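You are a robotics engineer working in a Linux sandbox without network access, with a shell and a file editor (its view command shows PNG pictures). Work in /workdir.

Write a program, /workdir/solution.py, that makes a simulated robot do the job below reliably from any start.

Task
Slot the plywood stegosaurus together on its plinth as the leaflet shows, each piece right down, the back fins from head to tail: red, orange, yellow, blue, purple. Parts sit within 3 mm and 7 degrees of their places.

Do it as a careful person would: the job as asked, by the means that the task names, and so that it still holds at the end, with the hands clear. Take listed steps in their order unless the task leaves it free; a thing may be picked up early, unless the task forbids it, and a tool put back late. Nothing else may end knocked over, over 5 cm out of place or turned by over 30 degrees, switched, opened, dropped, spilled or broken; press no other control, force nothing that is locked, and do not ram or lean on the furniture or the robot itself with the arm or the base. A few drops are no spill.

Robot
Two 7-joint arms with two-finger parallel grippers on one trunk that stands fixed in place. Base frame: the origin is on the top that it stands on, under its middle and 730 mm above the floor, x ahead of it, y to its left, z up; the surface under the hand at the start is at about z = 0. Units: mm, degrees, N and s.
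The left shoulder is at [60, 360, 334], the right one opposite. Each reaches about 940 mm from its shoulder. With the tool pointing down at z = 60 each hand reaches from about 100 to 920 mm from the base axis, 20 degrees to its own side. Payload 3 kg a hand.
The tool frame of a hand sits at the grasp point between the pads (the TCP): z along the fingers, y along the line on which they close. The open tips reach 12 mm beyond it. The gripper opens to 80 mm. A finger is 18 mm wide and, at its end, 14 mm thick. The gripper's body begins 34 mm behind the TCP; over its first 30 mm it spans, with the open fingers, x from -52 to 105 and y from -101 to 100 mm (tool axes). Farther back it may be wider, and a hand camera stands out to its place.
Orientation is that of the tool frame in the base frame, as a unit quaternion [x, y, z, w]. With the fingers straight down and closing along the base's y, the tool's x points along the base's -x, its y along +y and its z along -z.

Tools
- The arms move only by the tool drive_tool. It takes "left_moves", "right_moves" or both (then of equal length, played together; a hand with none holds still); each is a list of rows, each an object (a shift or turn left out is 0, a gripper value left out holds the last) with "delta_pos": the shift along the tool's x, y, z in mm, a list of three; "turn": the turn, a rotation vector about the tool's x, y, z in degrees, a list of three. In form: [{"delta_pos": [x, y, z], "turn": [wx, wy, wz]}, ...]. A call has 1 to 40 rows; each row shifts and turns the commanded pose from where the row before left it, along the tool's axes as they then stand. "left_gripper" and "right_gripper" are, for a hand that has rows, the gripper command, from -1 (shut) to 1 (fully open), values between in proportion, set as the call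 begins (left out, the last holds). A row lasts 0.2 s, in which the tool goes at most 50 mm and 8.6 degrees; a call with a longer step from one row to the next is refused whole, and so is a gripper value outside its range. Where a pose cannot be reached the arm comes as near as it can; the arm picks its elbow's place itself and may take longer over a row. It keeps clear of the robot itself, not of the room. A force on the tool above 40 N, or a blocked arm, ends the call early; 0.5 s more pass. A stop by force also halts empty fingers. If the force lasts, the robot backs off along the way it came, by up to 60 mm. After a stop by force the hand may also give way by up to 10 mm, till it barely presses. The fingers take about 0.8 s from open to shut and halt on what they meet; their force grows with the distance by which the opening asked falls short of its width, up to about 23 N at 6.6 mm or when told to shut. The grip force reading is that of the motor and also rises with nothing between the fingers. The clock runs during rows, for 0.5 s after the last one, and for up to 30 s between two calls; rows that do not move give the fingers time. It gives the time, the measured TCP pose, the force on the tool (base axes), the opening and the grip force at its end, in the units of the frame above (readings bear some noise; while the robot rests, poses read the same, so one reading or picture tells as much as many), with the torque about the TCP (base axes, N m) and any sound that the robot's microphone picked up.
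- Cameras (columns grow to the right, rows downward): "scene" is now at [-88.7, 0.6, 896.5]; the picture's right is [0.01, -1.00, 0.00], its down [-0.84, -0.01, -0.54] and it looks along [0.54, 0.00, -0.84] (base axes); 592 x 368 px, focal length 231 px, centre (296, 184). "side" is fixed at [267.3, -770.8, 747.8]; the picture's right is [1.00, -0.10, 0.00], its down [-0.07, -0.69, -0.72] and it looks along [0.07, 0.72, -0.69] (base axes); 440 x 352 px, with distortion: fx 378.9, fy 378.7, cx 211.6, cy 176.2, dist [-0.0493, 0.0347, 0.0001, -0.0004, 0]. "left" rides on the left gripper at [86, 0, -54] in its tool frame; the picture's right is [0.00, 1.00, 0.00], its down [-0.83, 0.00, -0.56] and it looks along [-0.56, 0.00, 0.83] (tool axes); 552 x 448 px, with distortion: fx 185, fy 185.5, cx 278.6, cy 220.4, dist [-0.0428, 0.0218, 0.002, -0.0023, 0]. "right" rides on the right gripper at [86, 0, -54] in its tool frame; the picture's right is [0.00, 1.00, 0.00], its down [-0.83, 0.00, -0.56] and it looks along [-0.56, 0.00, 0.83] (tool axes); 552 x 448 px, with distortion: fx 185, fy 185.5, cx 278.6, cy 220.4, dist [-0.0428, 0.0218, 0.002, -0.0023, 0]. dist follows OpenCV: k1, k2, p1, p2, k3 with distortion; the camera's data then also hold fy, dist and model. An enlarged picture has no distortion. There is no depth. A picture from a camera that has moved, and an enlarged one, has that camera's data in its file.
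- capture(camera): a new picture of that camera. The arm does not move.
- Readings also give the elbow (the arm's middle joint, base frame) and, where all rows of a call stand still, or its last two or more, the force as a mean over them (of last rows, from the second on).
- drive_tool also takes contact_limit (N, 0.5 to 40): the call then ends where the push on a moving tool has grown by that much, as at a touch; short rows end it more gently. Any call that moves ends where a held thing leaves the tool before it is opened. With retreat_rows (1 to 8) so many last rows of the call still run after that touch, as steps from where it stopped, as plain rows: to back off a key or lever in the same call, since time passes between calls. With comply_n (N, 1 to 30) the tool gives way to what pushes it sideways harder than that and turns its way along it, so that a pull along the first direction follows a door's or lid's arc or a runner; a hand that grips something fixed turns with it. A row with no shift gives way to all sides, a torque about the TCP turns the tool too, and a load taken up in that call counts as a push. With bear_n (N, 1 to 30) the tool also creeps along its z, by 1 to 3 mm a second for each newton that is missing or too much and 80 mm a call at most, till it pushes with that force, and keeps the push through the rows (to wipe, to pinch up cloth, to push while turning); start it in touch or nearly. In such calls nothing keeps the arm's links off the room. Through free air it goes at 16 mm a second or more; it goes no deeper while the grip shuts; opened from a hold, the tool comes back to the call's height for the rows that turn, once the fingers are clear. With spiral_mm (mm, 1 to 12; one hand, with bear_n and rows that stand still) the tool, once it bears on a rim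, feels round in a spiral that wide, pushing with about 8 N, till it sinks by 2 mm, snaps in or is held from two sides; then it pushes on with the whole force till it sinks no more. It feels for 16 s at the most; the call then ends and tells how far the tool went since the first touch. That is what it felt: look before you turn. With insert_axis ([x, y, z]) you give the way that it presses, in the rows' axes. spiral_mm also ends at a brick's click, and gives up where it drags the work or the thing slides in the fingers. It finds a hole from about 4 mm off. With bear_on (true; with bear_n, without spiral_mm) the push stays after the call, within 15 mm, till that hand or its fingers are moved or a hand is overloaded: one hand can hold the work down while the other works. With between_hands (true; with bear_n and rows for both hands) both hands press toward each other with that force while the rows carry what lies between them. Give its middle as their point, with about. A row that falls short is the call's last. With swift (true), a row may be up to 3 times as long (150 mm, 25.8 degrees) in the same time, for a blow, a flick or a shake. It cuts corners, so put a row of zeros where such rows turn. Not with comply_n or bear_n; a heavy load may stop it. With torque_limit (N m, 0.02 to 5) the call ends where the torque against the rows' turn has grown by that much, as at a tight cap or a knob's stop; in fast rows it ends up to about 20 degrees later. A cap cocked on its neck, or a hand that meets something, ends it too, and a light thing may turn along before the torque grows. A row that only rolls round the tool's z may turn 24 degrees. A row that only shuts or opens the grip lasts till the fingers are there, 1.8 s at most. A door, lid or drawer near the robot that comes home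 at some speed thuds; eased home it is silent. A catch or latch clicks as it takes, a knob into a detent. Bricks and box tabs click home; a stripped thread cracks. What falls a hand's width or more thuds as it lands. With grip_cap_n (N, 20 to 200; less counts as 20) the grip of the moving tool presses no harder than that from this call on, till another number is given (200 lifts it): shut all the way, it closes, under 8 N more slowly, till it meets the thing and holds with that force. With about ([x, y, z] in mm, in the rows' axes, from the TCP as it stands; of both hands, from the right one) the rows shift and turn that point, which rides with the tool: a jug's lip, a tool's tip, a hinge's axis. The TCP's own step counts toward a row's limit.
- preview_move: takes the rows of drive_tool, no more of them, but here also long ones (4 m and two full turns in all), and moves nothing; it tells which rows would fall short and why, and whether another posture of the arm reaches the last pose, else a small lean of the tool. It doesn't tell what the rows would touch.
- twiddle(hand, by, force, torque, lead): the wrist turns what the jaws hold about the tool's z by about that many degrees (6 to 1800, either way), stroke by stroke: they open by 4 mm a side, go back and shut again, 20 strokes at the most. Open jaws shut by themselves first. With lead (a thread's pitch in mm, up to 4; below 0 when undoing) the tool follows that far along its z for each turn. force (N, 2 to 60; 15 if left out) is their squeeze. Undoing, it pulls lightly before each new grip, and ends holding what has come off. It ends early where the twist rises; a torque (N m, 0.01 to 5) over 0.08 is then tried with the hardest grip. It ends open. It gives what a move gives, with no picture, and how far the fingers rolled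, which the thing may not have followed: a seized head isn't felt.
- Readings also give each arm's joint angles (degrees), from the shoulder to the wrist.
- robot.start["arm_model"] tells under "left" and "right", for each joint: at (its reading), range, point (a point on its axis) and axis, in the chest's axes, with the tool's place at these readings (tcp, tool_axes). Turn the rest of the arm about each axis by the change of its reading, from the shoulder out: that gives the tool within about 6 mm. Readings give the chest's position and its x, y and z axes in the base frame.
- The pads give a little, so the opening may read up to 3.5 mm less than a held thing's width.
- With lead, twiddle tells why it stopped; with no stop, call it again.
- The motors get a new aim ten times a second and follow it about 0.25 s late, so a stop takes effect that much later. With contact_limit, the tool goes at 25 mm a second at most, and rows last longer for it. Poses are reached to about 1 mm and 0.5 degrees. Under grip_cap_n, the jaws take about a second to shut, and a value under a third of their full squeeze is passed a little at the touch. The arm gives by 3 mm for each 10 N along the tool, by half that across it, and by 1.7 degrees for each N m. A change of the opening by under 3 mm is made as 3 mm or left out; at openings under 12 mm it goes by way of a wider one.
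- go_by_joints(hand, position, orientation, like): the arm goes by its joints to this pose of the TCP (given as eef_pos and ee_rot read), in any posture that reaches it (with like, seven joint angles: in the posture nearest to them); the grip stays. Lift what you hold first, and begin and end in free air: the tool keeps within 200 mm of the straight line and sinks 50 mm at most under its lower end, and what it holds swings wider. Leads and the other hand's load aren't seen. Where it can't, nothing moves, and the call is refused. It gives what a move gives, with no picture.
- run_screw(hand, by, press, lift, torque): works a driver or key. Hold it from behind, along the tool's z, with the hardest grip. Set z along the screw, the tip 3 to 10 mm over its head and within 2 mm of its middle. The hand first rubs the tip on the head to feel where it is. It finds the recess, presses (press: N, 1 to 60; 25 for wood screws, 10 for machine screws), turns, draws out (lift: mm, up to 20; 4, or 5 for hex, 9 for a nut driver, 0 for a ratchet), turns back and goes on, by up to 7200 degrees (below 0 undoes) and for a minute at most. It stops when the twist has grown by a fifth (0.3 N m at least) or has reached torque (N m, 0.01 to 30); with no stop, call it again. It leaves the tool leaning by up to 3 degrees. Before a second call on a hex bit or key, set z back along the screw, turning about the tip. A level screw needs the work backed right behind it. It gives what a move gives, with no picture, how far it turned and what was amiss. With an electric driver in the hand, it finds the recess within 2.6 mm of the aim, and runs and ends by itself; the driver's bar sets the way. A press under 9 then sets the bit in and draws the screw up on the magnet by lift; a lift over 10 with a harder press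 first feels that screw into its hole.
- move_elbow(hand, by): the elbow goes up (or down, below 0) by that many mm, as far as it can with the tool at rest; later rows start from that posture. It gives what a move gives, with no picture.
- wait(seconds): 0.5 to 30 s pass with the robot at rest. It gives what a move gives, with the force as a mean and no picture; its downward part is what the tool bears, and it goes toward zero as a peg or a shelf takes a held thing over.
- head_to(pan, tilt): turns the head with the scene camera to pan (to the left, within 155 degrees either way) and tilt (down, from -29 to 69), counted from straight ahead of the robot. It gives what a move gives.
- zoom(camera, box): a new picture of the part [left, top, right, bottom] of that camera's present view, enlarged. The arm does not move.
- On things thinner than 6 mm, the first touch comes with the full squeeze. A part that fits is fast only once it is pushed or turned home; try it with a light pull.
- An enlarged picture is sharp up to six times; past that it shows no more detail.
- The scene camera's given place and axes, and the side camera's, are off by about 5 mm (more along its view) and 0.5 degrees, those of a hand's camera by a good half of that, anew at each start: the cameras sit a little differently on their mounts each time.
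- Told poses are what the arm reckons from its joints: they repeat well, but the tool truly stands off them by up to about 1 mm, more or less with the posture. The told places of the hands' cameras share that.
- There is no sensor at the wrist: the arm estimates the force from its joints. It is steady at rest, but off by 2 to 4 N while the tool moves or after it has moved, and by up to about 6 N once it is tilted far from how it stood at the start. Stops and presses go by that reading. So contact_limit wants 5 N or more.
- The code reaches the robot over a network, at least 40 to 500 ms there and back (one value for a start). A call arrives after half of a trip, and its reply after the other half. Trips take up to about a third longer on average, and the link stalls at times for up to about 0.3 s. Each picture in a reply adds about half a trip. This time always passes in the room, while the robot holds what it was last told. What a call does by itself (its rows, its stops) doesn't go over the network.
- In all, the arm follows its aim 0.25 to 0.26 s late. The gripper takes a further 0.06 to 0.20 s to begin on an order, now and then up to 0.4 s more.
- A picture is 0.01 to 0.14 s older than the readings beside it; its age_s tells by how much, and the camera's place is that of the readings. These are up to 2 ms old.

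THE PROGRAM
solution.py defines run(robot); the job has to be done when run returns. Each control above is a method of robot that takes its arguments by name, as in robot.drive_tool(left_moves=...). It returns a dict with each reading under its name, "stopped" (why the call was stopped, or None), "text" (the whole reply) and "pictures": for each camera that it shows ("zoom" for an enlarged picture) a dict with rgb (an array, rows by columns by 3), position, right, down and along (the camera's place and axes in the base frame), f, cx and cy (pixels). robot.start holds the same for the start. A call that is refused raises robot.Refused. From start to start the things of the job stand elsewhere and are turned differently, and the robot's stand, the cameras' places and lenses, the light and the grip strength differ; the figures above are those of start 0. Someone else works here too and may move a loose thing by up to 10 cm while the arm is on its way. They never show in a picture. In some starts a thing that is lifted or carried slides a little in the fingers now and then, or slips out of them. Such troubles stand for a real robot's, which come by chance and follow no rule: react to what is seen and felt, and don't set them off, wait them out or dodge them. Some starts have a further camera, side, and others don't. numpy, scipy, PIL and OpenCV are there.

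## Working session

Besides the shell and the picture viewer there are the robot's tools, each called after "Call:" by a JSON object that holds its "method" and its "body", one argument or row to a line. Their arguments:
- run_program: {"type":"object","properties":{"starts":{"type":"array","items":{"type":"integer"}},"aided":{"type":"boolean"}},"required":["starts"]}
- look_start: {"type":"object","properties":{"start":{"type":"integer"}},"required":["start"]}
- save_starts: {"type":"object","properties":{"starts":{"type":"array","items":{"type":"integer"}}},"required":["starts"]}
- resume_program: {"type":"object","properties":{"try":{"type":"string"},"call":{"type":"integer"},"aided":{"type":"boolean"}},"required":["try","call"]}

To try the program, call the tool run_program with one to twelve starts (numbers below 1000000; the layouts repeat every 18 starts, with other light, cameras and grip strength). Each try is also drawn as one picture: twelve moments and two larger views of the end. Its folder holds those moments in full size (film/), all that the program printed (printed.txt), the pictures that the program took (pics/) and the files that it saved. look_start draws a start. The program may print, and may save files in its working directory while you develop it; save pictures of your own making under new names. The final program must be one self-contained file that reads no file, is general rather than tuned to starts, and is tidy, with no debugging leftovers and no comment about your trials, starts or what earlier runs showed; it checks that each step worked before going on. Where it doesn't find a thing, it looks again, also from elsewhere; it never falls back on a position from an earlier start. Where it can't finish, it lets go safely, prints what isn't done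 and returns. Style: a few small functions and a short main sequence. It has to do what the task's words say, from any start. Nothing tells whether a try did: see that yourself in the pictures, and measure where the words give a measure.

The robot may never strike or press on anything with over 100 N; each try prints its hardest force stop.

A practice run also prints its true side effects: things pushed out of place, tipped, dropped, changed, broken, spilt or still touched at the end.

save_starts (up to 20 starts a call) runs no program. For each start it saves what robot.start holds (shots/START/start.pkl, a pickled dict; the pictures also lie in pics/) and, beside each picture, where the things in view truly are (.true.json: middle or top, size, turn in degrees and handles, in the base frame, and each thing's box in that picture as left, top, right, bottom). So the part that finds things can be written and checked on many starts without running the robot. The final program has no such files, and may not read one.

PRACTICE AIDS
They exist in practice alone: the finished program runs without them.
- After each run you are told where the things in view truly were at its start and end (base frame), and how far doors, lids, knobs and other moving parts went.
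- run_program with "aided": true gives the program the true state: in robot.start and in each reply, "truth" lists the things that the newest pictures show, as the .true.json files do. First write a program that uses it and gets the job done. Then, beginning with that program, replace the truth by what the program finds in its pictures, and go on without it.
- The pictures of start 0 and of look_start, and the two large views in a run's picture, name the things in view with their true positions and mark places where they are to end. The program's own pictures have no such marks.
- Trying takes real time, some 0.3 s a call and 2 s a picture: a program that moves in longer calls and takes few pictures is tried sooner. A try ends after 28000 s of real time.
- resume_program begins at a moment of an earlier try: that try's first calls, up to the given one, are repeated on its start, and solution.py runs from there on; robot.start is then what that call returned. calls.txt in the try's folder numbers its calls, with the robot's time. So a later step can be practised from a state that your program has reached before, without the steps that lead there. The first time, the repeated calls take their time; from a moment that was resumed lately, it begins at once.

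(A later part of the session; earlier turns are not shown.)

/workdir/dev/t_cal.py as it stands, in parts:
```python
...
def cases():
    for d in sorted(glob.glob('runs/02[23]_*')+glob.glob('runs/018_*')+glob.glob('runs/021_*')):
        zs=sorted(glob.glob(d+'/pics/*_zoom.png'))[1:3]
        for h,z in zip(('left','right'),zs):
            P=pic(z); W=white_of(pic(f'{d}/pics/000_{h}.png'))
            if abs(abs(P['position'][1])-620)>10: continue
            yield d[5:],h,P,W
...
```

Call:
{"method": "run_program", "body": {
  "starts": [54,55,56,58,59,60,61,62,63,64,65,66]
}}

```text
start 54: the program ran to its end; ended at 756 s after 531 calls; force stops 0; side effects: none; picture: runs/041_start54/film.png
truly, at the start (base frame, mm): leg piece middle [231.0, 245.0, 62.0], turned 16.0 degrees; leg piece middle [246.0, 191.0, 62.0], turned 16.0 degrees; stegosaurus body middle [426.0, 14.0, 57.0], turned -83.0 degrees; red back fin middle [321.0, -295.0, 38.0], turned 17.0 degrees; orange back fin middle [359.0, -421.0, 42.0], turned 17.0 degrees; yellow back fin middle [333.0, -337.0, 46.0], turned 17.0 degrees; blue back fin middle [308.0, -252.0, 44.0], turned 17.0 degrees; purple back fin middle [346.0, -379.0, 40.0], turned 17.0 degrees; body rack middle [426.0, 16.0, 12.0], turned 7.0 degrees; stegosaurus leaflet middle [597.0, 265.0, 133.0], turned -94.0 degrees; fin rack middle [333.0, -337.0, 12.0], turned -73.0 degrees; slate plinth middle [290.0, -50.0, 15.0], turned -90.0 degrees
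truly, at the end (base frame, mm): leg piece middle [290.0, 0.0, 66.0], turned 0.0 degrees; leg piece middle [290.0, -100.0, 66.0], turned 0.0 degrees; stegosaurus body middle [290.0, -52.0, 120.0], turned -90.0 degrees; red back fin middle [290.0, 34.0, 136.0], turned 0.0 degrees; orange back fin middle [290.0, -8.0, 159.0], turned 0.0 degrees; yellow back fin middle [290.0, -50.0, 169.0], turned 0.0 degrees; blue back fin middle [290.0, -92.0, 161.0], turned 0.0 degrees; purple back fin middle [290.0, -134.0, 138.0], turned 0.0 degrees; letter p type block middle [340.0, -830.0, 12.0], turned -90.0 degrees; letter o type block middle [240.0, -830.0, 12.0], turned -90.0 degrees; star type block middle [140.0, -830.0, 12.0], turned -90.0 degrees; fin rack middle [333.0, -336.0, 12.0], turned -73.0 degrees; letter d type block middle [340.0, -905.0, 12.0], turned -90.0 degrees; star type block middle [240.0, -905.0, 12.0], turned -90.0 degrees
The stegosaurus is built.

start 55: the program ran to its end; ended at 817 s after 611 calls; force stops 0; side effects: none; picture: runs/041_start55/film.png
truly, at the start (base frame, mm): leg piece middle [209.0, 182.0, 62.0], turned 16.0 degrees; leg piece middle [224.0, 128.0, 62.0], turned 16.0 degrees; stegosaurus body middle [436.0, -38.0, 57.0], turned -87.0 degrees; red back fin middle [347.0, -336.0, 38.0], turned -26.0 degrees; orange back fin middle [288.0, -455.0, 42.0], turned -26.0 degrees; yellow back fin middle [327.0, -376.0, 46.0], turned -26.0 degrees; blue back fin middle [366.0, -297.0, 44.0], turned -26.0 degrees; purple back fin middle [308.0, -415.0, 40.0], turned -26.0 degrees; stegosaurus leaflet middle [607.0, 206.0, 133.0], turned -90.0 degrees; body rack middle [436.0, -35.0, 12.0], turned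 3.0 degrees; fin rack middle [327.0, -376.0, 12.0], turned -116.0 degrees; slate plinth middle [290.0, -50.0, 15.0], turned -90.0 degrees
truly, at the end (base frame, mm): leg piece middle [290.0, 0.0, 66.0], turned 0.0 degrees; leg piece middle [290.0, -100.0, 66.0], turned 0.0 degrees; stegosaurus body middle [290.0, -52.0, 120.0], turned -90.0 degrees; red back fin middle [289.0, 34.0, 136.0], turned 0.0 degrees; orange back fin middle [289.0, -8.0, 159.0], turned 0.0 degrees; yellow back fin middle [290.0, -50.0, 169.0], turned 1.0 degrees; blue back fin middle [290.0, -92.0, 161.0], turned 0.0 degrees; purple back fin middle [290.0, -134.0, 138.0], turned 0.0 degrees; letter p type block middle [340.0, -830.0, 12.0], turned -90.0 degrees; letter o type block middle [240.0, -830.0, 12.0], turned -90.0 degrees; fin rack middle [328.0, -375.0, 12.0], turned -116.0 degrees; star type block middle [140.0, -830.0, 12.0], turned -90.0 degrees; letter d type block middle [340.0, -905.0, 12.0], turned -90.0 degrees; star type block middle [240.0, -905.0, 12.0], turned -90.0 degrees
The stegosaurus is built.

start 56: the program ran to its end; ended at 869 s after 541 calls; force stops 0; side effects: none; picture: runs/041_start56/film.png
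truly, at the start (base frame, mm): leg piece middle [194.0, 189.0, 62.0], turned 19.0 degrees; leg piece middle [212.0, 136.0, 62.0], turned 19.0 degrees; stegosaurus body middle [411.0, 2.0, 57.0], turned -91.0 degrees; red back fin middle [274.0, -312.0, 38.0], turned -13.0 degrees; orange back fin middle [243.0, -440.0, 42.0], turned -13.0 degrees; yellow back fin middle [263.0, -354.0, 46.0], turned -13.0 degrees; blue back fin middle [284.0, -269.0, 44.0], turned -13.0 degrees; purple back fin middle [253.0, -397.0, 40.0], turned -13.0 degrees; stegosaurus leaflet middle [591.0, 256.0, 133.0], turned -93.0 degrees; body rack middle [411.0, 5.0, 12.0], turned -1.0 degrees; fin rack middle [263.0, -354.0, 12.0], turned -103.0 degrees; slate plinth middle [290.0, -50.0, 15.0], turned -90.0 degrees; leg rack middle [203.0, 162.0, 12.0], turned -71.0 degrees
truly, at the end (base frame, mm): leg piece middle [290.0, -100.0, 66.0], turned 0.0 degrees; leg piece middle [290.0, 0.0, 66.0], turned 0.0 degrees; stegosaurus body middle [290.0, -53.0, 120.0], turned -90.0 degrees; red back fin middle [290.0, 34.0, 136.0], turned 0.0 degrees; orange back fin middle [290.0, -8.0, 159.0], turned 0.0 degrees; yellow back fin middle [290.0, -50.0, 169.0], turned 0.0 degrees; blue back fin middle [290.0, -93.0, 161.0], turned -1.0 degrees; purple back fin middle [289.0, -134.0, 138.0], turned 0.0 degrees; letter p type block middle [340.0, -830.0, 12.0], turned -90.0 degrees; letter o type block middle [240.0, -830.0, 12.0], turned -90.0 degrees; fin rack middle [263.0, -357.0, 12.0], turned -104.0 degrees; star type block middle [140.0, -830.0, 12.0], turned -90.0 degrees; letter d type block middle [340.0, -905.0, 12.0], turned -90.0 degrees; star type block middle [240.0, -905.0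, 12.0], turned -90.0 degrees
The stegosaurus is built.

start 58: the program ran to its end; ended at 690 s after 524 calls; force stops 0; side effects: none; picture: runs/041_start58/film.png
truly, at the start (base frame, mm): leg piece middle [248.0, 336.0, 62.0], turned 11.0 degrees; leg piece middle [259.0, 282.0, 62.0], turned 11.0 degrees; stegosaurus body middle [417.0, 173.0, 57.0], turned -84.0 degrees; red back fin middle [337.0, -166.0, 38.0], turned 13.0 degrees; orange back fin middle [367.0, -294.0, 42.0], turned 13.0 degrees; yellow back fin middle [347.0, -209.0, 46.0], turned 13.0 degrees; blue back fin middle [327.0, -123.0, 44.0], turned 13.0 degrees; purple back fin middle [357.0, -252.0, 40.0], turned 13.0 degrees; body rack middle [417.0, 175.0, 12.0], turned 6.0 degrees; stegosaurus leaflet middle [591.0, 472.0, 133.0], turned -91.0 degrees; slate plinth middle [290.0, 100.0, 15.0], turned -90.0 degrees; leg rack middle [254.0, 309.0, 12.0], turned -79.0 degrees; fin rack middle [347.0, -209.0, 12.0], turned -77.0 degrees
truly, at the end (base frame, mm): leg piece middle [290.0, 150.0, 66.0], turned 0.0 degrees; leg piece middle [290.0, 50.0, 66.0], turned 180.0 degrees; stegosaurus body middle [290.0, 97.0, 120.0], turned -90.0 degrees; red back fin middle [290.0, 184.0, 136.0], turned 0.0 degrees; orange back fin middle [290.0, 142.0, 159.0], turned 0.0 degrees; yellow back fin middle [290.0, 100.0, 169.0], turned 0.0 degrees; blue back fin middle [290.0, 58.0, 161.0], turned 0.0 degrees; purple back fin middle [290.0, 16.0, 138.0], turned 0.0 degrees; letter p type block middle [340.0, -680.0, 12.0], turned -90.0 degrees; letter o type block middle [240.0, -680.0, 12.0], turned -90.0 degrees; letter d type block middle [340.0, -755.0,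 12.0], turned -90.0 degrees; star type block middle [240.0, -755.0, 12.0], turned -90.0 degrees; star type block middle [140.0, -680.0, 12.0], turned -90.0 degrees; letter n type block middle [340.0, -830.0, 12.0], turned -90.0 degrees; stegosaurus leaflet middle [591.0, 472.0, 133.0], turned -91.0 degrees; letter u type block middle [240.0, -830.0, 12.0], turned -90.0 degrees
The stegosaurus is built.

start 59: the program ran to its end; ended at 919 s after 732 calls; force stops 0; side effects: none; picture: runs/041_start59/film.png
truly, at the start (base frame, mm): leg piece middle [374.0, 354.0, 62.0], turned -13.0 degrees; leg piece middle [362.0, 300.0, 62.0], turned -13.0 degrees; stegosaurus body middle [439.0, 36.0, 57.0], turned -90.0 degrees; red back fin middle [349.0, -234.0, 38.0], turned 33.0 degrees; orange back fin middle [421.0, -345.0, 42.0], turned 33.0 degrees; yellow back fin middle [373.0, -271.0, 46.0], turned 33.0 degrees; blue back fin middle [325.0, -197.0, 44.0], turned 33.0 degrees; purple back fin middle [397.0, -308.0, 40.0], turned 33.0 degrees; fin rack middle [373.0, -271.0, 12.0], turned -57.0 degrees; stegosaurus leaflet middle [585.0, 399.0, 133.0], turned -85.0 degrees; leg rack middle [368.0, 327.0, 12.0], turned -103.0 degrees; body rack middle [439.0, 39.0, 12.0], turned 0.0 degrees; slate plinth middle [290.0, 50.0, 15.0], turned -90.0 degrees
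truly, at the end (base frame, mm): leg piece middle [290.0, 100.0, 66.0], turned 0.0 degrees; leg piece middle [290.0, 0.0, 66.0], turned 180.0 degrees; stegosaurus body middle [290.0, 47.0, 120.0], turned -90.0 degrees; red back fin middle [290.0, 134.0, 136.0], turned -1.0 degrees; orange back fin middle [290.0, 92.0, 159.0], turned 0.0 degrees; yellow back fin middle [290.0, 50.0, 169.0], turned 180.0 degrees; blue back fin middle [290.0, 8.0, 161.0], turned 180.0 degrees; purple back fin middle [290.0, -34.0, 138.0], turned 1.0 degrees; letter p type block middle [340.0, -730.0, 12.0], turned -90.0 degrees; letter o type block middle [240.0, -730.0, 12.0], turned -90.0 degrees; letter d type block middle [340.0, -805.0, 12.0], turned -90.0 degrees; star type block middle [240.0, -805.0, 12.0], turned -90.0 degrees; star type block middle [140.0, -730.0, 12.0], turned -90.0 degrees; letter n type block middle [340.0, -880.0, 12.0], turned -90.0 degrees; stegosaurus leaflet middle [585.0, 399.0, 133.0], turned -85.0 degrees; letter t type block middle [140.0, -805.0, 12.0], turned -90.0 degrees
The stegosaurus is built.

start 60: the program ran to its end; ended at 767 s after 628 calls; force stops 0; side effects: none; picture: runs/041_start60/film.png
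truly, at the start (base frame, mm): leg piece middle [309.0, 113.0, 62.0], turned 10.0 degrees; leg piece middle [319.0, 58.0, 62.0], turned 10.0 degrees; stegosaurus body middle [409.0, -97.0, 57.0], turned -90.0 degrees; red back fin middle [216.0, -433.0, 38.0], turned -18.0 degrees; orange back fin middle [176.0, -559.0, 42.0], turned -18.0 degrees; yellow back fin middle [203.0, -475.0, 46.0], turned -18.0 degrees; blue back fin middle [229.0, -391.0, 44.0], turned -18.0 degrees; purple back fin middle [189.0, -517.0, 40.0], turned -18.0 degrees; stegosaurus leaflet middle [594.0, 84.0, 133.0], turned -93.0 degrees; star type block middle [140.0, -930.0, 12.0], turned -90.0 degrees; letter o type block middle [240.0, -930.0, 12.0], turned -90.0 degrees; letter t type block middle [140.0, -1005.0, 12.0], turned -90.0 degrees; body rack middle [409.0, -94.0, 12.0], turned 0.0 degrees; star type block middle [240.0, -1005.0, 12.0], turned -90.0 degrees; letter o type block middle [140.0, -1080.0, 12.0], turned -90.0 degrees; letter p type block middle [340.0, -930.0, 12.0], turned -90.0 degrees
truly, at the end (base frame, mm): leg piece middle [290.0, -200.0, 66.0], turned 0.0 degrees; leg piece middle [290.0, -100.0, 66.0], turned 0.0 degrees; stegosaurus body middle [290.0, -153.0, 120.0], turned -90.0 degrees; red back fin middle [290.0, -66.0, 136.0], turned 0.0 degrees; orange back fin middle [290.0, -108.0, 159.0], turned 0.0 degrees; yellow back fin middle [290.0, -150.0, 169.0], turned 0.0 degrees; blue back fin middle [290.0, -192.0, 161.0], turned 0.0 degrees; purple back fin middle [289.0, -234.0, 138.0], turned 0.0 degrees; fin rack middle [203.0, -474.0, 12.0], turned -107.0 degrees
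The stegosaurus is built.

start 61: the program ran to its end; ended at 789 s after 560 calls; force stops 0; side effects: none; picture: runs/041_start61/film.png
truly, at the start (base frame, mm): leg piece middle [235.0, 192.0, 62.0], turned 26.0 degrees; leg piece middle [259.0, 141.0, 62.0], turned 26.0 degrees; stegosaurus body middle [382.0, 28.0, 57.0], turned -94.0 degrees; red back fin middle [314.0, -324.0, 38.0], turned -5.0 degrees; orange back fin middle [302.0, -456.0, 42.0], turned -5.0 degrees; yellow back fin middle [310.0, -368.0, 46.0], turned -5.0 degrees; blue back fin middle [318.0, -280.0, 44.0], turned -5.0 degrees; purple back fin middle [306.0, -412.0, 40.0], turned -5.0 degrees; stegosaurus leaflet middle [555.0, 227.0, 133.0], turned -89.0 degrees; fin rack middle [310.0, -368.0, 12.0], turned -95.0 degrees; body rack middle [382.0, 31.0, 12.0], turned -4.0 degrees
truly, at the end (base frame, mm): leg piece middle [240.0, -100.0, 66.0], turned 0.0 degrees; leg piece middle [240.0, 0.0, 66.0], turned 0.0 degrees; stegosaurus body middle [240.0, -52.0, 120.0], turned -90.0 degrees; red back fin middle [240.0, 34.0, 136.0], turned 0.0 degrees; orange back fin middle [240.0, -7.0, 159.0], turned 0.0 degrees; yellow back fin middle [240.0, -50.0, 169.0], turned 0.0 degrees; blue back fin middle [240.0, -92.0, 161.0], turned 0.0 degrees; purple back fin middle [240.0, -133.0, 138.0], turned 0.0 degrees; letter p type block middle [290.0, -830.0, 12.0], turned -90.0 degrees; fin rack middle [310.0, -368.0, 12.0], turned -95.0 degrees; letter o type block middle [190.0, -830.0, 12.0], turned -90.0 degrees; letter d type block middle [290.0, -905.0, 12.0], turned -90.0 degrees
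The stegosaurus is built.

start 62: the program ran to its end; ended at 731 s after 604 calls; force stops 0; side effects: none; picture: runs/041_start62/film.png
truly, at the start (base frame, mm): leg piece middle [257.0, 372.0, 62.0], turned 21.0 degrees; leg piece middle [277.0, 320.0, 62.0], turned 21.0 degrees; stegosaurus body middle [446.0, -44.0, 57.0], turned -102.0 degrees; red back fin middle [252.0, -175.0, 38.0], turned 26.0 degrees; orange back fin middle [311.0, -294.0, 42.0], turned 26.0 degrees; yellow back fin middle [272.0, -215.0, 46.0], turned 26.0 degrees; blue back fin middle [233.0, -136.0, 44.0], turned 26.0 degrees; purple back fin middle [291.0, -254.0, 40.0], turned 26.0 degrees; stegosaurus leaflet middle [558.0, 365.0, 133.0], turned -92.0 degrees; body rack middle [447.0, -41.0, 12.0], turned -12.0 degrees; slate plinth middle [290.0, 50.0, 15.0], turned -90.0 degrees; fin rack middle [272.0, -215.0, 12.0], turned -64.0 degrees; leg rack middle [267.0, 346.0, 12.0], turned -69.0 degrees
truly, at the end (base frame, mm): leg piece middle [290.0, 0.0, 66.0], turned 0.0 degrees; leg piece middle [290.0, 100.0, 66.0], turned 0.0 degrees; stegosaurus body middle [290.0, 48.0, 120.0], turned -90.0 degrees; red back fin middle [290.0, 134.0, 136.0], turned 180.0 degrees; orange back fin middle [290.0, 92.0, 159.0], turned 0.0 degrees; yellow back fin middle [290.0, 50.0, 169.0], turned 0.0 degrees; blue back fin middle [290.0, 8.0, 161.0], turned 180.0 degrees; purple back fin middle [290.0, -34.0, 138.0], turned 0.0 degrees; letter p type block middle [340.0, -730.0, 12.0], turned -90.0 degrees; letter o type block middle [240.0, -730.0, 12.0], turned -90.0 degrees; letter d type block middle [340.0, -805.0, 12.0], turned -90.0 degrees;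 star type block middle [240.0, -805.0, 12.0], turned -90.0 degrees; star type block middle [140.0, -730.0, 12.0], turned -90.0 degrees; letter n type block middle [340.0, -880.0, 12.0], turned -90.0 degrees; letter t type block middle [140.0, -805.0, 12.0], turned -90.0 degrees; stegosaurus leaflet middle [558.0, 365.0, 133.0], turned -92.0 degrees
The stegosaurus is built.

start 63: the program ran to its end; ended at 880 s after 687 calls; force stops 0; side effects: none; picture: runs/041_start63/film.png
truly, at the start (base frame, mm): leg piece middle [325.0, 344.0, 62.0], turned 1.0 degrees; leg piece middle [326.0, 288.0, 62.0], turned 1.0 degrees; stegosaurus body middle [419.0, 57.0, 57.0], turned -82.0 degrees; red back fin middle [249.0, -233.0, 38.0], turned 13.0 degrees; orange back fin middle [279.0, -362.0, 42.0], turned 13.0 degrees; yellow back fin middle [259.0, -276.0, 46.0], turned 13.0 degrees; blue back fin middle [239.0, -191.0, 44.0], turned 13.0 degrees; purple back fin middle [269.0, -319.0, 40.0], turned 13.0 degrees; stegosaurus leaflet middle [581.0, 277.0, 133.0], turned -91.0 degrees; body rack middle [419.0, 59.0, 12.0], turned 8.0 degrees; leg rack middle [325.0, 316.0, 12.0], turned -89.0 degrees; slate plinth middle [290.0, 50.0, 15.0], turned -90.0 degrees
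truly, at the end (base frame, mm): leg piece middle [290.0, 100.0, 66.0], turned 0.0 degrees; leg piece middle [290.0, 0.0, 66.0], turned -180.0 degrees; stegosaurus body middle [290.0, 48.0, 120.0], turned -90.0 degrees; red back fin middle [290.0, 134.0, 136.0], turned 180.0 degrees; orange back fin middle [290.0, 92.0, 159.0], turned 0.0 degrees; yellow back fin middle [290.0, 50.0, 169.0], turned 0.0 degrees; blue back fin middle [290.0, 8.0, 161.0], turned 0.0 degrees; purple back fin middle [290.0, -34.0, 138.0], turned 0.0 degrees; letter p type block middle [340.0, -730.0, 12.0], turned -90.0 degrees; letter o type block middle [240.0, -730.0, 12.0], turned -90.0 degrees; letter d type block middle [340.0, -805.0, 12.0], turned -90.0 degrees; star type block middle [240.0, -805.0, 12.0], turned -90.0 degrees; star type block middle [140.0, -730.0, 12.0], turned -90.0 degrees; letter n type block middle [340.0, -880.0, 12.0], turned -90.0 degrees; letter t type block middle [140.0, -805.0, 12.0], turned -90.0 degrees; letter u type block middle [240.0, -880.0, 12.0], turned -90.0 degrees
The stegosaurus is built.

start 64: the program ran to its end; ended at 699 s after 537 calls; force stops 0; side effects: none; picture: runs/041_start64/film.png
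truly, at the start (base frame, mm): leg piece middle [181.0, 146.0, 62.0], turned -30.0 degrees; leg piece middle [154.0, 98.0, 62.0], turned -30.0 degrees; stegosaurus body middle [431.0, -216.0, 57.0], turned -89.0 degrees; red back fin middle [264.0, -373.0, 38.0], turned -2.0 degrees; orange back fin middle [260.0, -505.0, 42.0], turned -2.0 degrees; yellow back fin middle [263.0, -417.0, 46.0], turned -2.0 degrees; blue back fin middle [265.0, -329.0, 44.0], turned -2.0 degrees; purple back fin middle [261.0, -461.0, 40.0], turned -2.0 degrees; fin rack middle [263.0, -417.0, 12.0], turned -92.0 degrees; stegosaurus leaflet middle [580.0, 179.0, 133.0], turned -95.0 degrees; body rack middle [431.0, -213.0, 12.0], turned 1.0 degrees; slate plinth middle [290.0, -150.0, 15.0], turned -90.0 degrees
truly, at the end (base frame, mm): leg piece middle [290.0, -200.0, 66.0], turned 0.0 degrees; leg piece middle [290.0, -100.0, 66.0], turned 0.0 degrees; stegosaurus body middle [290.0, -152.0, 120.0], turned -90.0 degrees; red back fin middle [290.0, -66.0, 136.0], turned 0.0 degrees; orange back fin middle [290.0, -108.0, 159.0], turned 0.0 degrees; yellow back fin middle [290.0, -150.0, 169.0], turned 0.0 degrees; blue back fin middle [290.0, -192.0, 161.0], turned -1.0 degrees; purple back fin middle [289.0, -234.0, 138.0], turned 0.0 degrees; fin rack middle [263.0, -417.0, 12.0], turned -92.0 degrees
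The stegosaurus is built.

start 65: the program ran to its end; ended at 1372 s after 810 calls; force stops 0; side effects: none; picture: runs/041_start65/film.png
truly, at the start (base frame, mm): leg piece middle [186.0, 231.0, 62.0], turned 7.0 degrees; leg piece middle [192.0, 175.0, 62.0], turned 7.0 degrees; stegosaurus body middle [431.0, 53.0, 57.0], turned -92.0 degrees; red back fin middle [208.0, -274.0, 38.0], turned 6.0 degrees; orange back fin middle [223.0, -405.0, 42.0], turned 6.0 degrees; yellow back fin middle [213.0, -317.0, 46.0], turned 6.0 degrees; blue back fin middle [203.0, -230.0, 44.0], turned 6.0 degrees; purple back fin middle [218.0, -361.0, 40.0], turned 6.0 degrees; stegosaurus leaflet middle [596.0, 297.0, 133.0], turned -94.0 degrees; body rack middle [431.0, 55.0, 12.0], turned -2.0 degrees; fin rack middle [213.0, -317.0, 12.0], turned -84.0 degrees; slate plinth middle [290.0, 0.0, 15.0], turned -90.0 degrees
truly, at the end (base frame, mm): leg piece middle [290.0, -50.0, 66.0], turned 0.0 degrees; leg piece middle [290.0, 50.0, 66.0], turned 0.0 degrees; stegosaurus body middle [291.0, -2.0, 120.0], turned -90.0 degrees; red back fin middle [291.0, 84.0, 136.0], turned -180.0 degrees; orange back fin middle [291.0, 42.0, 159.0], turned -180.0 degrees; yellow back fin middle [291.0, 0.0, 169.0], turned 0.0 degrees; blue back fin middle [290.0, -42.0, 161.0], turned 180.0 degrees; purple back fin middle [291.0, -84.0, 138.0], turned 1.0 degrees; letter p type block middle [340.0, -780.0, 12.0], turned -90.0 degrees; letter o type block middle [240.0, -780.0, 12.0], turned -90.0 degrees; letter d type block middle [340.0, -855.0, 12.0], turned -90.0 degrees; star type block middle [140.0, -780.0, 12.0], turned -90.0 degrees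; star type block middle [240.0, -855.0, 12.0], turned -90.0 degrees; letter t type block middle [140.0, -855.0, 12.0], turned -90.0 degrees
The stegosaurus is built.

start 66: the program ran to its end; ended at 830 s after 689 calls; force stops 0; side effects: none; picture: runs/041_start66/film.png
truly, at the start (base frame, mm): leg piece middle [211.0, 261.0, 62.0], turned -33.0 degrees; leg piece middle [181.0, 214.0, 62.0], turned -33.0 degrees; stegosaurus body middle [432.0, -30.0, 57.0], turned -99.0 degrees; red back fin middle [233.0, -292.0, 38.0], turned -8.0 degrees; orange back fin middle [214.0, -422.0, 42.0], turned -8.0 degrees; yellow back fin middle [226.0, -335.0, 46.0], turned -8.0 degrees; blue back fin middle [239.0, -248.0, 44.0], turned -8.0 degrees; purple back fin middle [220.0, -379.0, 40.0], turned -8.0 degrees; body rack middle [433.0, -27.0, 12.0], turned -9.0 degrees; stegosaurus leaflet middle [595.0, 187.0, 133.0], turned -90.0 degrees; slate plinth middle [290.0, -50.0, 15.0], turned -90.0 degrees; fin rack middle [226.0, -335.0, 12.0], turned -98.0 degrees; leg rack middle [196.0, 238.0, 12.0], turned -123.0 degrees
truly, at the end (base frame, mm): leg piece middle [290.0, -100.0, 66.0], turned 0.0 degrees; leg piece middle [290.0, 0.0, 66.0], turned 0.0 degrees; stegosaurus body middle [290.0, -53.0, 120.0], turned -91.0 degrees; red back fin middle [291.0, 34.0, 136.0], turned 0.0 degrees; orange back fin middle [291.0, -8.0, 159.0], turned -1.0 degrees; yellow back fin middle [291.0, -50.0, 169.0], turned 0.0 degrees; blue back fin middle [290.0, -92.0, 161.0], turned 179.0 degrees; purple back fin middle [290.0, -134.0, 138.0], turned 0.0 degrees; letter p type block middle [340.0, -830.0, 12.0], turned -90.0 degrees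; letter o type block middle [240.0, -830.0, 12.0], turned -90.0 degrees; star type block middle [140.0, -830.0, 12.0], turned -90.0 degrees; letter d type block middle [340.0, -905.0, 12.0], turned -90.0 degrees; star type block middle [240.0, -905.0, 12.0], turned -90.0 degrees; fin rack middle [227.0, -334.0, 12.0], turned -98.0 degrees
The stegosaurus is built.
```

```bash
cd /workdir && head -5 runs/041_start65/calls.txt | cut -c1-300; ls runs/041_start65; for s in 54 55 56 58 59 60 61 62 63 64 65 66; do echo "== $s $(grep -c 'left the tool' runs/041_start$s/calls.txt) $(grep -ci 'thud' runs/041_start$s/calls.txt)"; done; grep -n -i "stop" runs/041_start65/calls.txt | grep -v "as much as" | cut -c1-220 | head
```

```text
1 1.6 s head_to
2 2.1 s zoom
3 4.1 s drive_tool
4 5.9 s drive_tool
5 7.1 s drive_tool
calls.txt
film
film.png
pics
printed.txt
solution.py
== 54 0 0
== 55 0 0
== 56 0 0
== 58 0 0
== 59 0 0
== 60 0 0
== 61 0 0
== 62 0 0
== 63 0 0
== 64 0 0
== 65 0 0
== 66 0 0
```

Call:
{"method": "run_program", "body": {
  "starts": [67,68,69,70,71,75]
}}

```text
start 67: the program ran to its end; ended at 2355 s after 1594 calls; force stops 0; side effects: none; picture: runs/042_start67/film.png
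truly, at the start (base frame, mm): leg piece middle [364.0, 347.0, 62.0], turned 6.0 degrees; leg piece middle [370.0, 291.0, 62.0], turned 6.0 degrees; stegosaurus body middle [472.0, 4.0, 57.0], turned -102.0 degrees; red back fin middle [318.0, -193.0, 38.0], turned 0.0 degrees; orange back fin middle [319.0, -325.0, 42.0], turned 0.0 degrees; yellow back fin middle [319.0, -237.0, 46.0], turned 0.0 degrees; blue back fin middle [318.0, -149.0, 44.0], turned 0.0 degrees; purple back fin middle [319.0, -281.0, 40.0], turned 0.0 degrees; stegosaurus leaflet middle [594.0, 416.0, 133.0], turned -91.0 degrees; leg rack middle [367.0, 319.0, 12.0], turned -84.0 degrees; body rack middle [473.0, 6.0, 12.0], turned -12.0 degrees; fin rack middle [319.0, -237.0, 12.0], turned -90.0 degrees; slate plinth middle [290.0, 50.0, 15.0], turned -90.0 degrees
truly, at the end (base frame, mm): leg piece middle [290.0, 100.0, 66.0], turned -180.0 degrees; leg piece middle [290.0, 0.0, 66.0], turned 180.0 degrees; stegosaurus body middle [290.0, 48.0, 120.0], turned -90.0 degrees; red back fin middle [290.0, 134.0, 136.0], turned -1.0 degrees; orange back fin middle [290.0, 92.0, 159.0], turned 180.0 degrees; yellow back fin middle [290.0, 50.0, 169.0], turned 0.0 degrees; blue back fin middle [290.0, 8.0, 161.0], turned 0.0 degrees; purple back fin middle [290.0, -34.0, 138.0], turned 0.0 degrees; letter p type block middle [340.0, -730.0, 12.0], turned -90.0 degrees; letter o type block middle [240.0, -730.0, 12.0], turned -90.0 degrees; letter d type block middle [340.0, -805.0, 12.0], turned -90.0 degrees; star type block middle [240.0, -805.0, 12.0], turned -90.0 degrees; star type block middle [140.0, -730.0, 12.0], turned -90.0 degrees; stegosaurus leaflet middle [594.0, 416.0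, 133.0], turned -91.0 degrees; letter n type block middle [340.0, -880.0, 12.0], turned -90.0 degrees; letter t type block middle [140.0, -805.0, 12.0], turned -90.0 degrees
The orange fin has to wait: it is not where it was seen
The stegosaurus is built.

start 68: the program ran to its end; ended at 718 s after 556 calls; force stops 0; side effects: none; picture: runs/042_start68/film.png
truly, at the start (base frame, mm): leg piece middle [213.0, 215.0, 62.0], turned 23.0 degrees; leg piece middle [235.0, 163.0, 62.0], turned 23.0 degrees; stegosaurus body middle [402.0, -75.0, 57.0], turned -91.0 degrees; red back fin middle [278.0, -332.0, 38.0], turned 6.0 degrees; orange back fin middle [292.0, -464.0, 42.0], turned 6.0 degrees; yellow back fin middle [283.0, -376.0, 46.0], turned 6.0 degrees; blue back fin middle [273.0, -289.0, 44.0], turned 6.0 degrees; purple back fin middle [288.0, -420.0, 40.0], turned 6.0 degrees; fin rack middle [283.0, -376.0, 12.0], turned -84.0 degrees; body rack middle [402.0, -73.0, 12.0], turned -1.0 degrees; stegosaurus leaflet middle [572.0, 282.0, 133.0], turned -92.0 degrees; slate plinth middle [290.0, -50.0, 15.0], turned -90.0 degrees
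truly, at the end (base frame, mm): leg piece middle [290.0, 0.0, 66.0], turned 0.0 degrees; leg piece middle [290.0, -100.0, 66.0], turned 0.0 degrees; stegosaurus body middle [290.0, -52.0, 120.0], turned -91.0 degrees; red back fin middle [291.0, 34.0, 136.0], turned -1.0 degrees; orange back fin middle [291.0, -7.0, 159.0], turned -1.0 degrees; yellow back fin middle [291.0, -49.0, 169.0], turned -1.0 degrees; blue back fin middle [290.0, -91.0, 161.0], turned 0.0 degrees; purple back fin middle [290.0, -133.0, 138.0], turned 0.0 degrees; letter p type block middle [340.0, -830.0, 12.0], turned -90.0 degrees; letter o type block middle [240.0, -830.0, 12.0], turned -90.0 degrees; fin rack middle [283.0, -376.0, 12.0], turned -84.0 degrees; star type block middle [140.0, -830.0, 12.0], turned -90.0 degrees; letter d type block middle [340.0, -905.0, 12.0], turned -90.0 degrees; star type block middle [240.0, -905.0, 12.0], turned -90.0 degrees
The stegosaurus is built.

start 69: the program ran to its end; ended at 755 s after 581 calls; force stops 0; side effects: none; picture: runs/042_start69/film.png
truly, at the start (base frame, mm): leg piece middle [286.0, 377.0, 62.0], turned 38.0 degrees; leg piece middle [321.0, 333.0, 62.0], turned 38.0 degrees; stegosaurus body middle [435.0, 14.0, 57.0], turned -81.0 degrees; red back fin middle [257.0, -180.0, 38.0], turned -19.0 degrees; orange back fin middle [214.0, -304.0, 42.0], turned -19.0 degrees; yellow back fin middle [243.0, -221.0, 46.0], turned -19.0 degrees; blue back fin middle [271.0, -138.0, 44.0], turned -19.0 degrees; purple back fin middle [228.0, -263.0, 40.0], turned -19.0 degrees; stegosaurus leaflet middle [584.0, 337.0, 133.0], turned -92.0 degrees; body rack middle [435.0, 16.0, 12.0], turned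 9.0 degrees
truly, at the end (base frame, mm): leg piece middle [290.0, 100.0, 66.0], turned 0.0 degrees; leg piece middle [290.0, 0.0, 66.0], turned 180.0 degrees; stegosaurus body middle [290.0, 48.0, 120.0], turned -90.0 degrees; red back fin middle [291.0, 134.0, 136.0], turned 0.0 degrees; orange back fin middle [291.0, 92.0, 159.0], turned -1.0 degrees; yellow back fin middle [291.0, 50.0, 169.0], turned 0.0 degrees; blue back fin middle [290.0, 8.0, 161.0], turned 0.0 degrees; purple back fin middle [290.0, -33.0, 138.0], turned 0.0 degrees; letter p type block middle [340.0, -730.0, 12.0], turned -90.0 degrees; letter o type block middle [240.0, -730.0, 12.0], turned -90.0 degrees; letter d type block middle [340.0, -805.0, 12.0], turned -90.0 degrees; star type block middle [240.0, -805.0, 12.0], turned -90.0 degrees; star type block middle [140.0, -730.0, 12.0], turned -90.0 degrees; letter n type block middle [340.0, -880.0, 12.0], turned -90.0 degrees; letter t type block middle [140.0, -805.0, 12.0], turned -90.0 degrees; leg rack middle [303.0, 355.0, 12.0], turned -52.0 degrees
The stegosaurus is built.

start 70: the program ran to its end; ended at 728 s after 551 calls; force stops 0; side effects: none; picture: runs/042_start70/film.png
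truly, at the start (base frame, mm): leg piece middle [307.0, 352.0, 62.0], turned -10.0 degrees; leg piece middle [297.0, 296.0, 62.0], turned -10.0 degrees; stegosaurus body middle [429.0, 39.0, 57.0], turned -94.0 degrees; red back fin middle [278.0, -126.0, 38.0], turned -10.0 degrees; orange back fin middle [255.0, -256.0, 42.0], turned -10.0 degrees; yellow back fin middle [271.0, -169.0, 46.0], turned -10.0 degrees; blue back fin middle [286.0, -83.0, 44.0], turned -10.0 degrees; purple back fin middle [263.0, -213.0, 40.0], turned -10.0 degrees; stegosaurus leaflet middle [575.0, 352.0, 133.0], turned -89.0 degrees; body rack middle [429.0, 42.0, 12.0], turned -4.0 degrees; fin rack middle [271.0, -169.0, 12.0], turned -100.0 degrees; leg rack middle [302.0, 324.0, 12.0], turned -100.0 degrees; slate plinth middle [290.0, 100.0, 15.0], turned -90.0 degrees
truly, at the end (base frame, mm): leg piece middle [290.0, 150.0, 66.0], turned 0.0 degrees; leg piece middle [290.0, 50.0, 66.0], turned 0.0 degrees; stegosaurus body middle [290.0, 97.0, 120.0], turned -90.0 degrees; red back fin middle [290.0, 184.0, 136.0], turned -1.0 degrees; orange back fin middle [290.0, 142.0, 159.0], turned 0.0 degrees; yellow back fin middle [290.0, 100.0, 169.0], turned 0.0 degrees; blue back fin middle [290.0, 58.0, 161.0], turned 0.0 degrees; purple back fin middle [290.0, 16.0, 138.0], turned 1.0 degrees; letter p type block middle [340.0, -680.0, 12.0], turned -90.0 degrees; letter o type block middle [240.0, -680.0, 12.0], turned -90.0 degrees; letter d type block middle [340.0, -755.0, 12.0], turned -90.0 degrees; star type block middle [240.0, -755.0, 12.0], turned -90.0 degrees; star type block middle [140.0, -680.0, 12.0], turned -90.0 degrees; letter n type block middle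 [340.0, -830.0, 12.0], turned -90.0 degrees; letter u type block middle [240.0, -830.0, 12.0], turned -90.0 degrees; letter t type block middle [140.0, -755.0, 12.0], turned -90.0 degrees
The stegosaurus is built.

start 71: the program ran to its end; ended at 1052 s after 761 calls; force stops 0; side effects: none; picture: runs/042_start71/film.png
truly, at the start (base frame, mm): leg piece middle [203.0, 256.0, 62.0], turned 24.0 degrees; leg piece middle [226.0, 205.0, 62.0], turned 24.0 degrees; stegosaurus body middle [379.0, 28.0, 57.0], turned -87.0 degrees; red back fin middle [303.0, -223.0, 38.0], turned -7.0 degrees; orange back fin middle [286.0, -354.0, 42.0], turned -7.0 degrees; yellow back fin middle [297.0, -266.0, 46.0], turned -7.0 degrees; blue back fin middle [308.0, -179.0, 44.0], turned -7.0 degrees; purple back fin middle [292.0, -310.0, 40.0], turned -7.0 degrees; stegosaurus leaflet middle [543.0, 217.0, 133.0], turned -86.0 degrees; fin rack middle [297.0, -266.0, 12.0], turned -97.0 degrees; body rack middle [379.0, 30.0, 12.0], turned 3.0 degrees
truly, at the end (base frame, mm): leg piece middle [240.0, 50.0, 66.0], turned 0.0 degrees; leg piece middle [240.0, -50.0, 66.0], turned 0.0 degrees; stegosaurus body middle [240.0, -3.0, 120.0], turned -90.0 degrees; red back fin middle [240.0, 83.0, 136.0], turned 180.0 degrees; orange back fin middle [240.0, 42.0, 159.0], turned 0.0 degrees; yellow back fin middle [239.0, 0.0, 169.0], turned 0.0 degrees; blue back fin middle [239.0, -42.0, 161.0], turned 0.0 degrees; purple back fin middle [239.0, -84.0, 138.0], turned 0.0 degrees; letter p type block middle [290.0, -780.0, 12.0], turned -90.0 degrees; letter o type block middle [190.0, -780.0, 12.0], turned -90.0 degrees; letter d type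 block middle [290.0, -855.0, 12.0], turned -90.0 degrees; star type block middle [190.0, -855.0, 12.0], turned -90.0 degrees
The stegosaurus is built.

start 75: the program ran to its end; ended at 858 s after 576 calls; force stops 0; side effects: none; picture: runs/042_start75/film.png
truly, at the start (base frame, mm): leg piece middle [131.0, 203.0, 62.0], turned 12.0 degrees; leg piece middle [144.0, 148.0, 62.0], turned 12.0 degrees; stegosaurus body middle [385.0, -74.0, 57.0], turned -89.0 degrees; red back fin middle [293.0, -371.0, 38.0], turned 6.0 degrees; orange back fin middle [306.0, -503.0, 42.0], turned 6.0 degrees; yellow back fin middle [297.0, -415.0, 46.0], turned 6.0 degrees; blue back fin middle [288.0, -328.0, 44.0], turned 6.0 degrees; purple back fin middle [302.0, -459.0, 40.0], turned 6.0 degrees; fin rack middle [297.0, -415.0, 12.0], turned -84.0 degrees; body rack middle [385.0, -71.0, 12.0], turned 1.0 degrees; stegosaurus leaflet middle [552.0, 217.0, 133.0], turned -92.0 degrees; slate plinth middle [240.0, -100.0, 15.0], turned -90.0 degrees
truly, at the end (base frame, mm): leg piece middle [240.0, -150.0, 66.0], turned 0.0 degrees; leg piece middle [240.0, -50.0, 66.0], turned 0.0 degrees; stegosaurus body middle [240.0, -103.0, 120.0], turned -90.0 degrees; red back fin middle [240.0, -16.0, 136.0], turned 0.0 degrees; orange back fin middle [240.0, -58.0, 159.0], turned 0.0 degrees; yellow back fin middle [240.0, -100.0, 169.0], turned -1.0 degrees; blue back fin middle [239.0, -142.0, 161.0], turned 0.0 degrees; purple back fin middle [239.0, -184.0, 138.0], turned 0.0 degrees; fin rack middle [297.0, -415.0, 12.0], turned -84.0 degrees; letter p type block middle [290.0, -880.0, 12.0], turned -90.0 degrees; letter o type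 block middle [190.0, -880.0, 12.0], turned -90.0 degrees
The stegosaurus is built.
```

View /workdir/runs/042_start67/film.png

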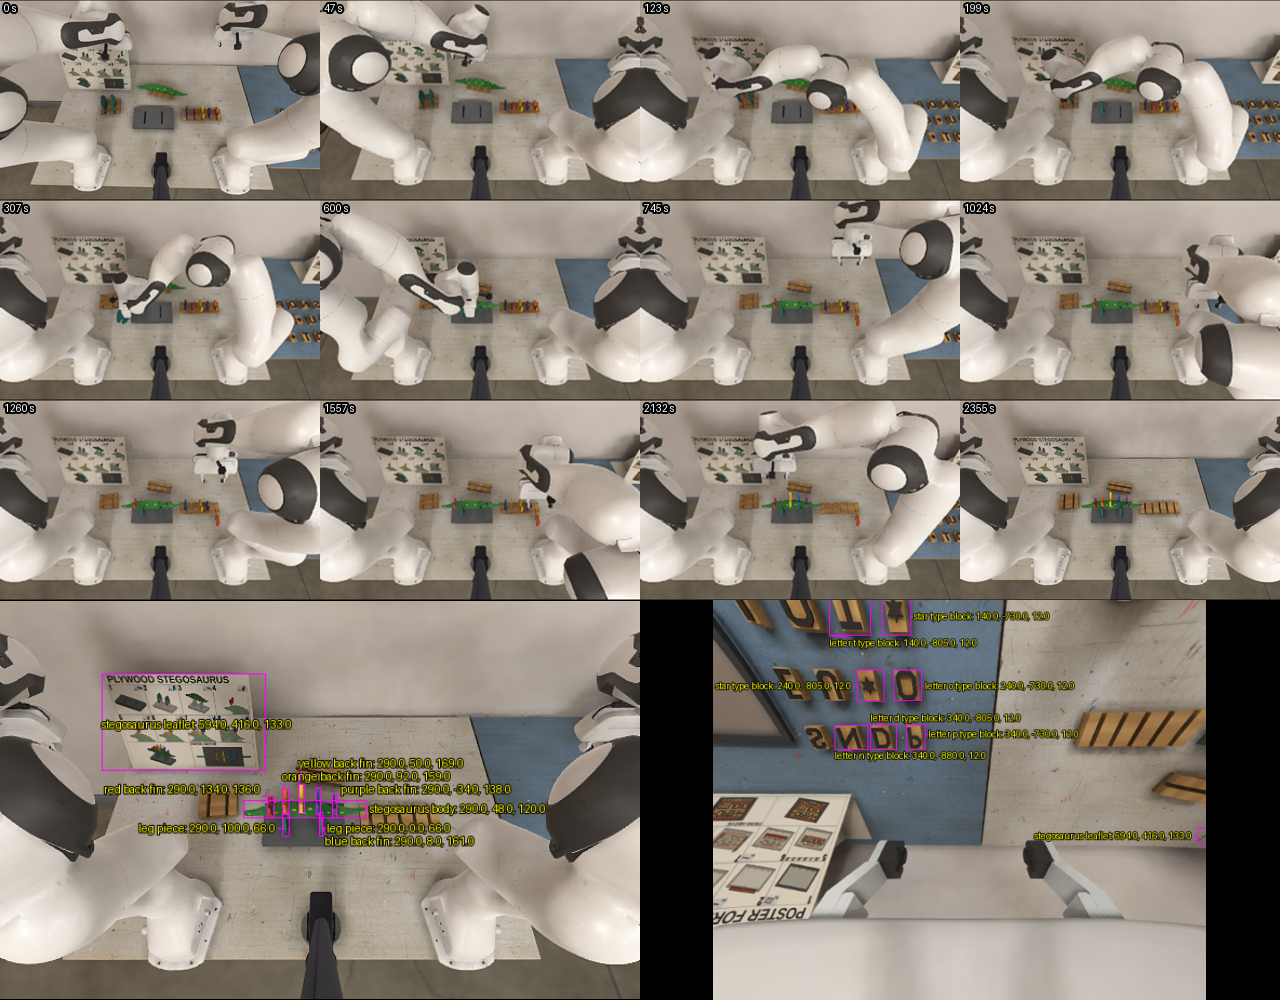

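```bash
cd /workdir && cat runs/042_start67/printed.txt | head; ls runs/042_start67/pics/*zoom.png | wc -l; ls runs/042_start67/pics | grep zoom.png | sed 's/_zoom.png//' | sort -n | tr '\n' ' '; cat runs/042_start67/pics/002_zoom.json | head -c 900; cat dev/mont.py dev/pm.py | head -40
```

```text
The orange fin has to wait: it is not where it was seen
The stegosaurus is built.
224
002 015 018 031 034 037 051 060 070 078 100 104 116 130 132 136 138 159 162 171 175 212 216 224 228 231 234 279 282 301 304 307 310 327 331 344 353 363 366 386 395 397 400 402 412 415 424 428 440 457 459 462 464 476 479 492 496 506 514 516 519 522 535 538 554 557 581 584 592 595 598 601 617 620 640 643 651 654 657 660 676 679 699 702 710 713 716 719 735 738 757 760 768 772 775 778 793 796 816 819 827 830 833 836 852 855 874 877 885 888 892 895 910 913 933 936 944 947 950 953 968 971 991 994 1002 1005 1008 1011 1027 1030 1049 1052 1060 1063 1066 1069 1085 1088 1107 1110 1118 1121 1124 1127 1143 1146 1165 1168 1176 1179 1182 1185 1201 1204 1223 1226 1234 1237 1240 1243 1259 1262 1281 1284 1292 1295 1298 1301 1317 1320 1339 1342 1354 1362 1364 1367 1369 1383 1386 1394 1397 1411 1418 1420 1423 1425 1439 1442 1457 1460 1474 1481 1483 1486 1488 1501 1504 1513 1516 1519 1522 1530 1533 1543 1546 1549 1552 1559 1562 1574 1582 1592 1595 1614 1623 1625 1628 1630 1639 1642 1650 1653 1656 1659 {"position": [-93.9, -0.0, 891.2], "right": [0.0006, -1.0, 0.0], "down": [-0.8823, -0.0006, -0.4706], "along": [0.4706, 0.0003, -0.8823], "f": 291.8, "cx": 296.0, "cy": 184.0, "age_s": 0.049}import sys,cv2,numpy as np
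out=sys.argv[1]; cols=int(sys.argv[2]); sc=float(sys.argv[3]); fs=sys.argv[4:]
ims=[cv2.imread(f) for f in fs]
H=max(i.shape[0] for i in ims); W=max(i.shape[1] for i in ims)
rows=(len(ims)+cols-1)//cols
M=np.zeros((rows*H,cols*W,3),np.uint8)
for k,i in enumerate(ims):
    i=i.copy(); cv2.putText(i,'/'.join(fs[k].split('/')[-1:])[:-4],(3,12),0,.45,(255,0,255),1)
    M[k//cols*H:k//cols*H+i.shape[0],k%cols*W:k%cols*W+i.shape[1]]=i
cv2.imwrite(out,cv2.resize(M,None,fx=sc,fy=sc,interpolation=cv2.INTER_CUBIC if sc>1 else cv2.INTER_AREA))
import sys,cv2,numpy as np,pickle
out=sys.argv[1]; cols=int(sys.argv[2]); sc=float(sys.argv[3]); fs=sys.argv[4:]
ims=[pickle.load(open(f,'rb'))['rgb'][::-1,::-1,::-1] for f in fs]
H=max(i.shape[0] for i in ims); W=max(i.shape[1] for i in ims)
rows=(len(ims)+cols-1)//cols
M=np.zeros((rows*H,cols*W,3),np.uint8)
for k,i in enumerate(ims):
    i=i.copy(); cv2.putText(i,fs[k].split('/')[-1][:-4],(3,12),0,.45,(255,0,255),1)
    M[k//cols*H:k//cols*H+i.shape[0],k%cols*W:k%cols*W+i.shape[1]]=i
cv2.imwrite(out,cv2.resize(M,None,fx=sc,fy=sc,interpolation=cv2.INTER_CUBIC if sc>1 else cv2.INTER_AREA))
```

```bash
cd /workdir && P=runs/042_start67/pics; python dev/mont.py /tmp/m.png 4 0.62 $(for n in 535 538 554 557 581 584 592 595 598 601 617 620; do echo $P/${n}_zoom.png; done)
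```

```text
(no output)
```

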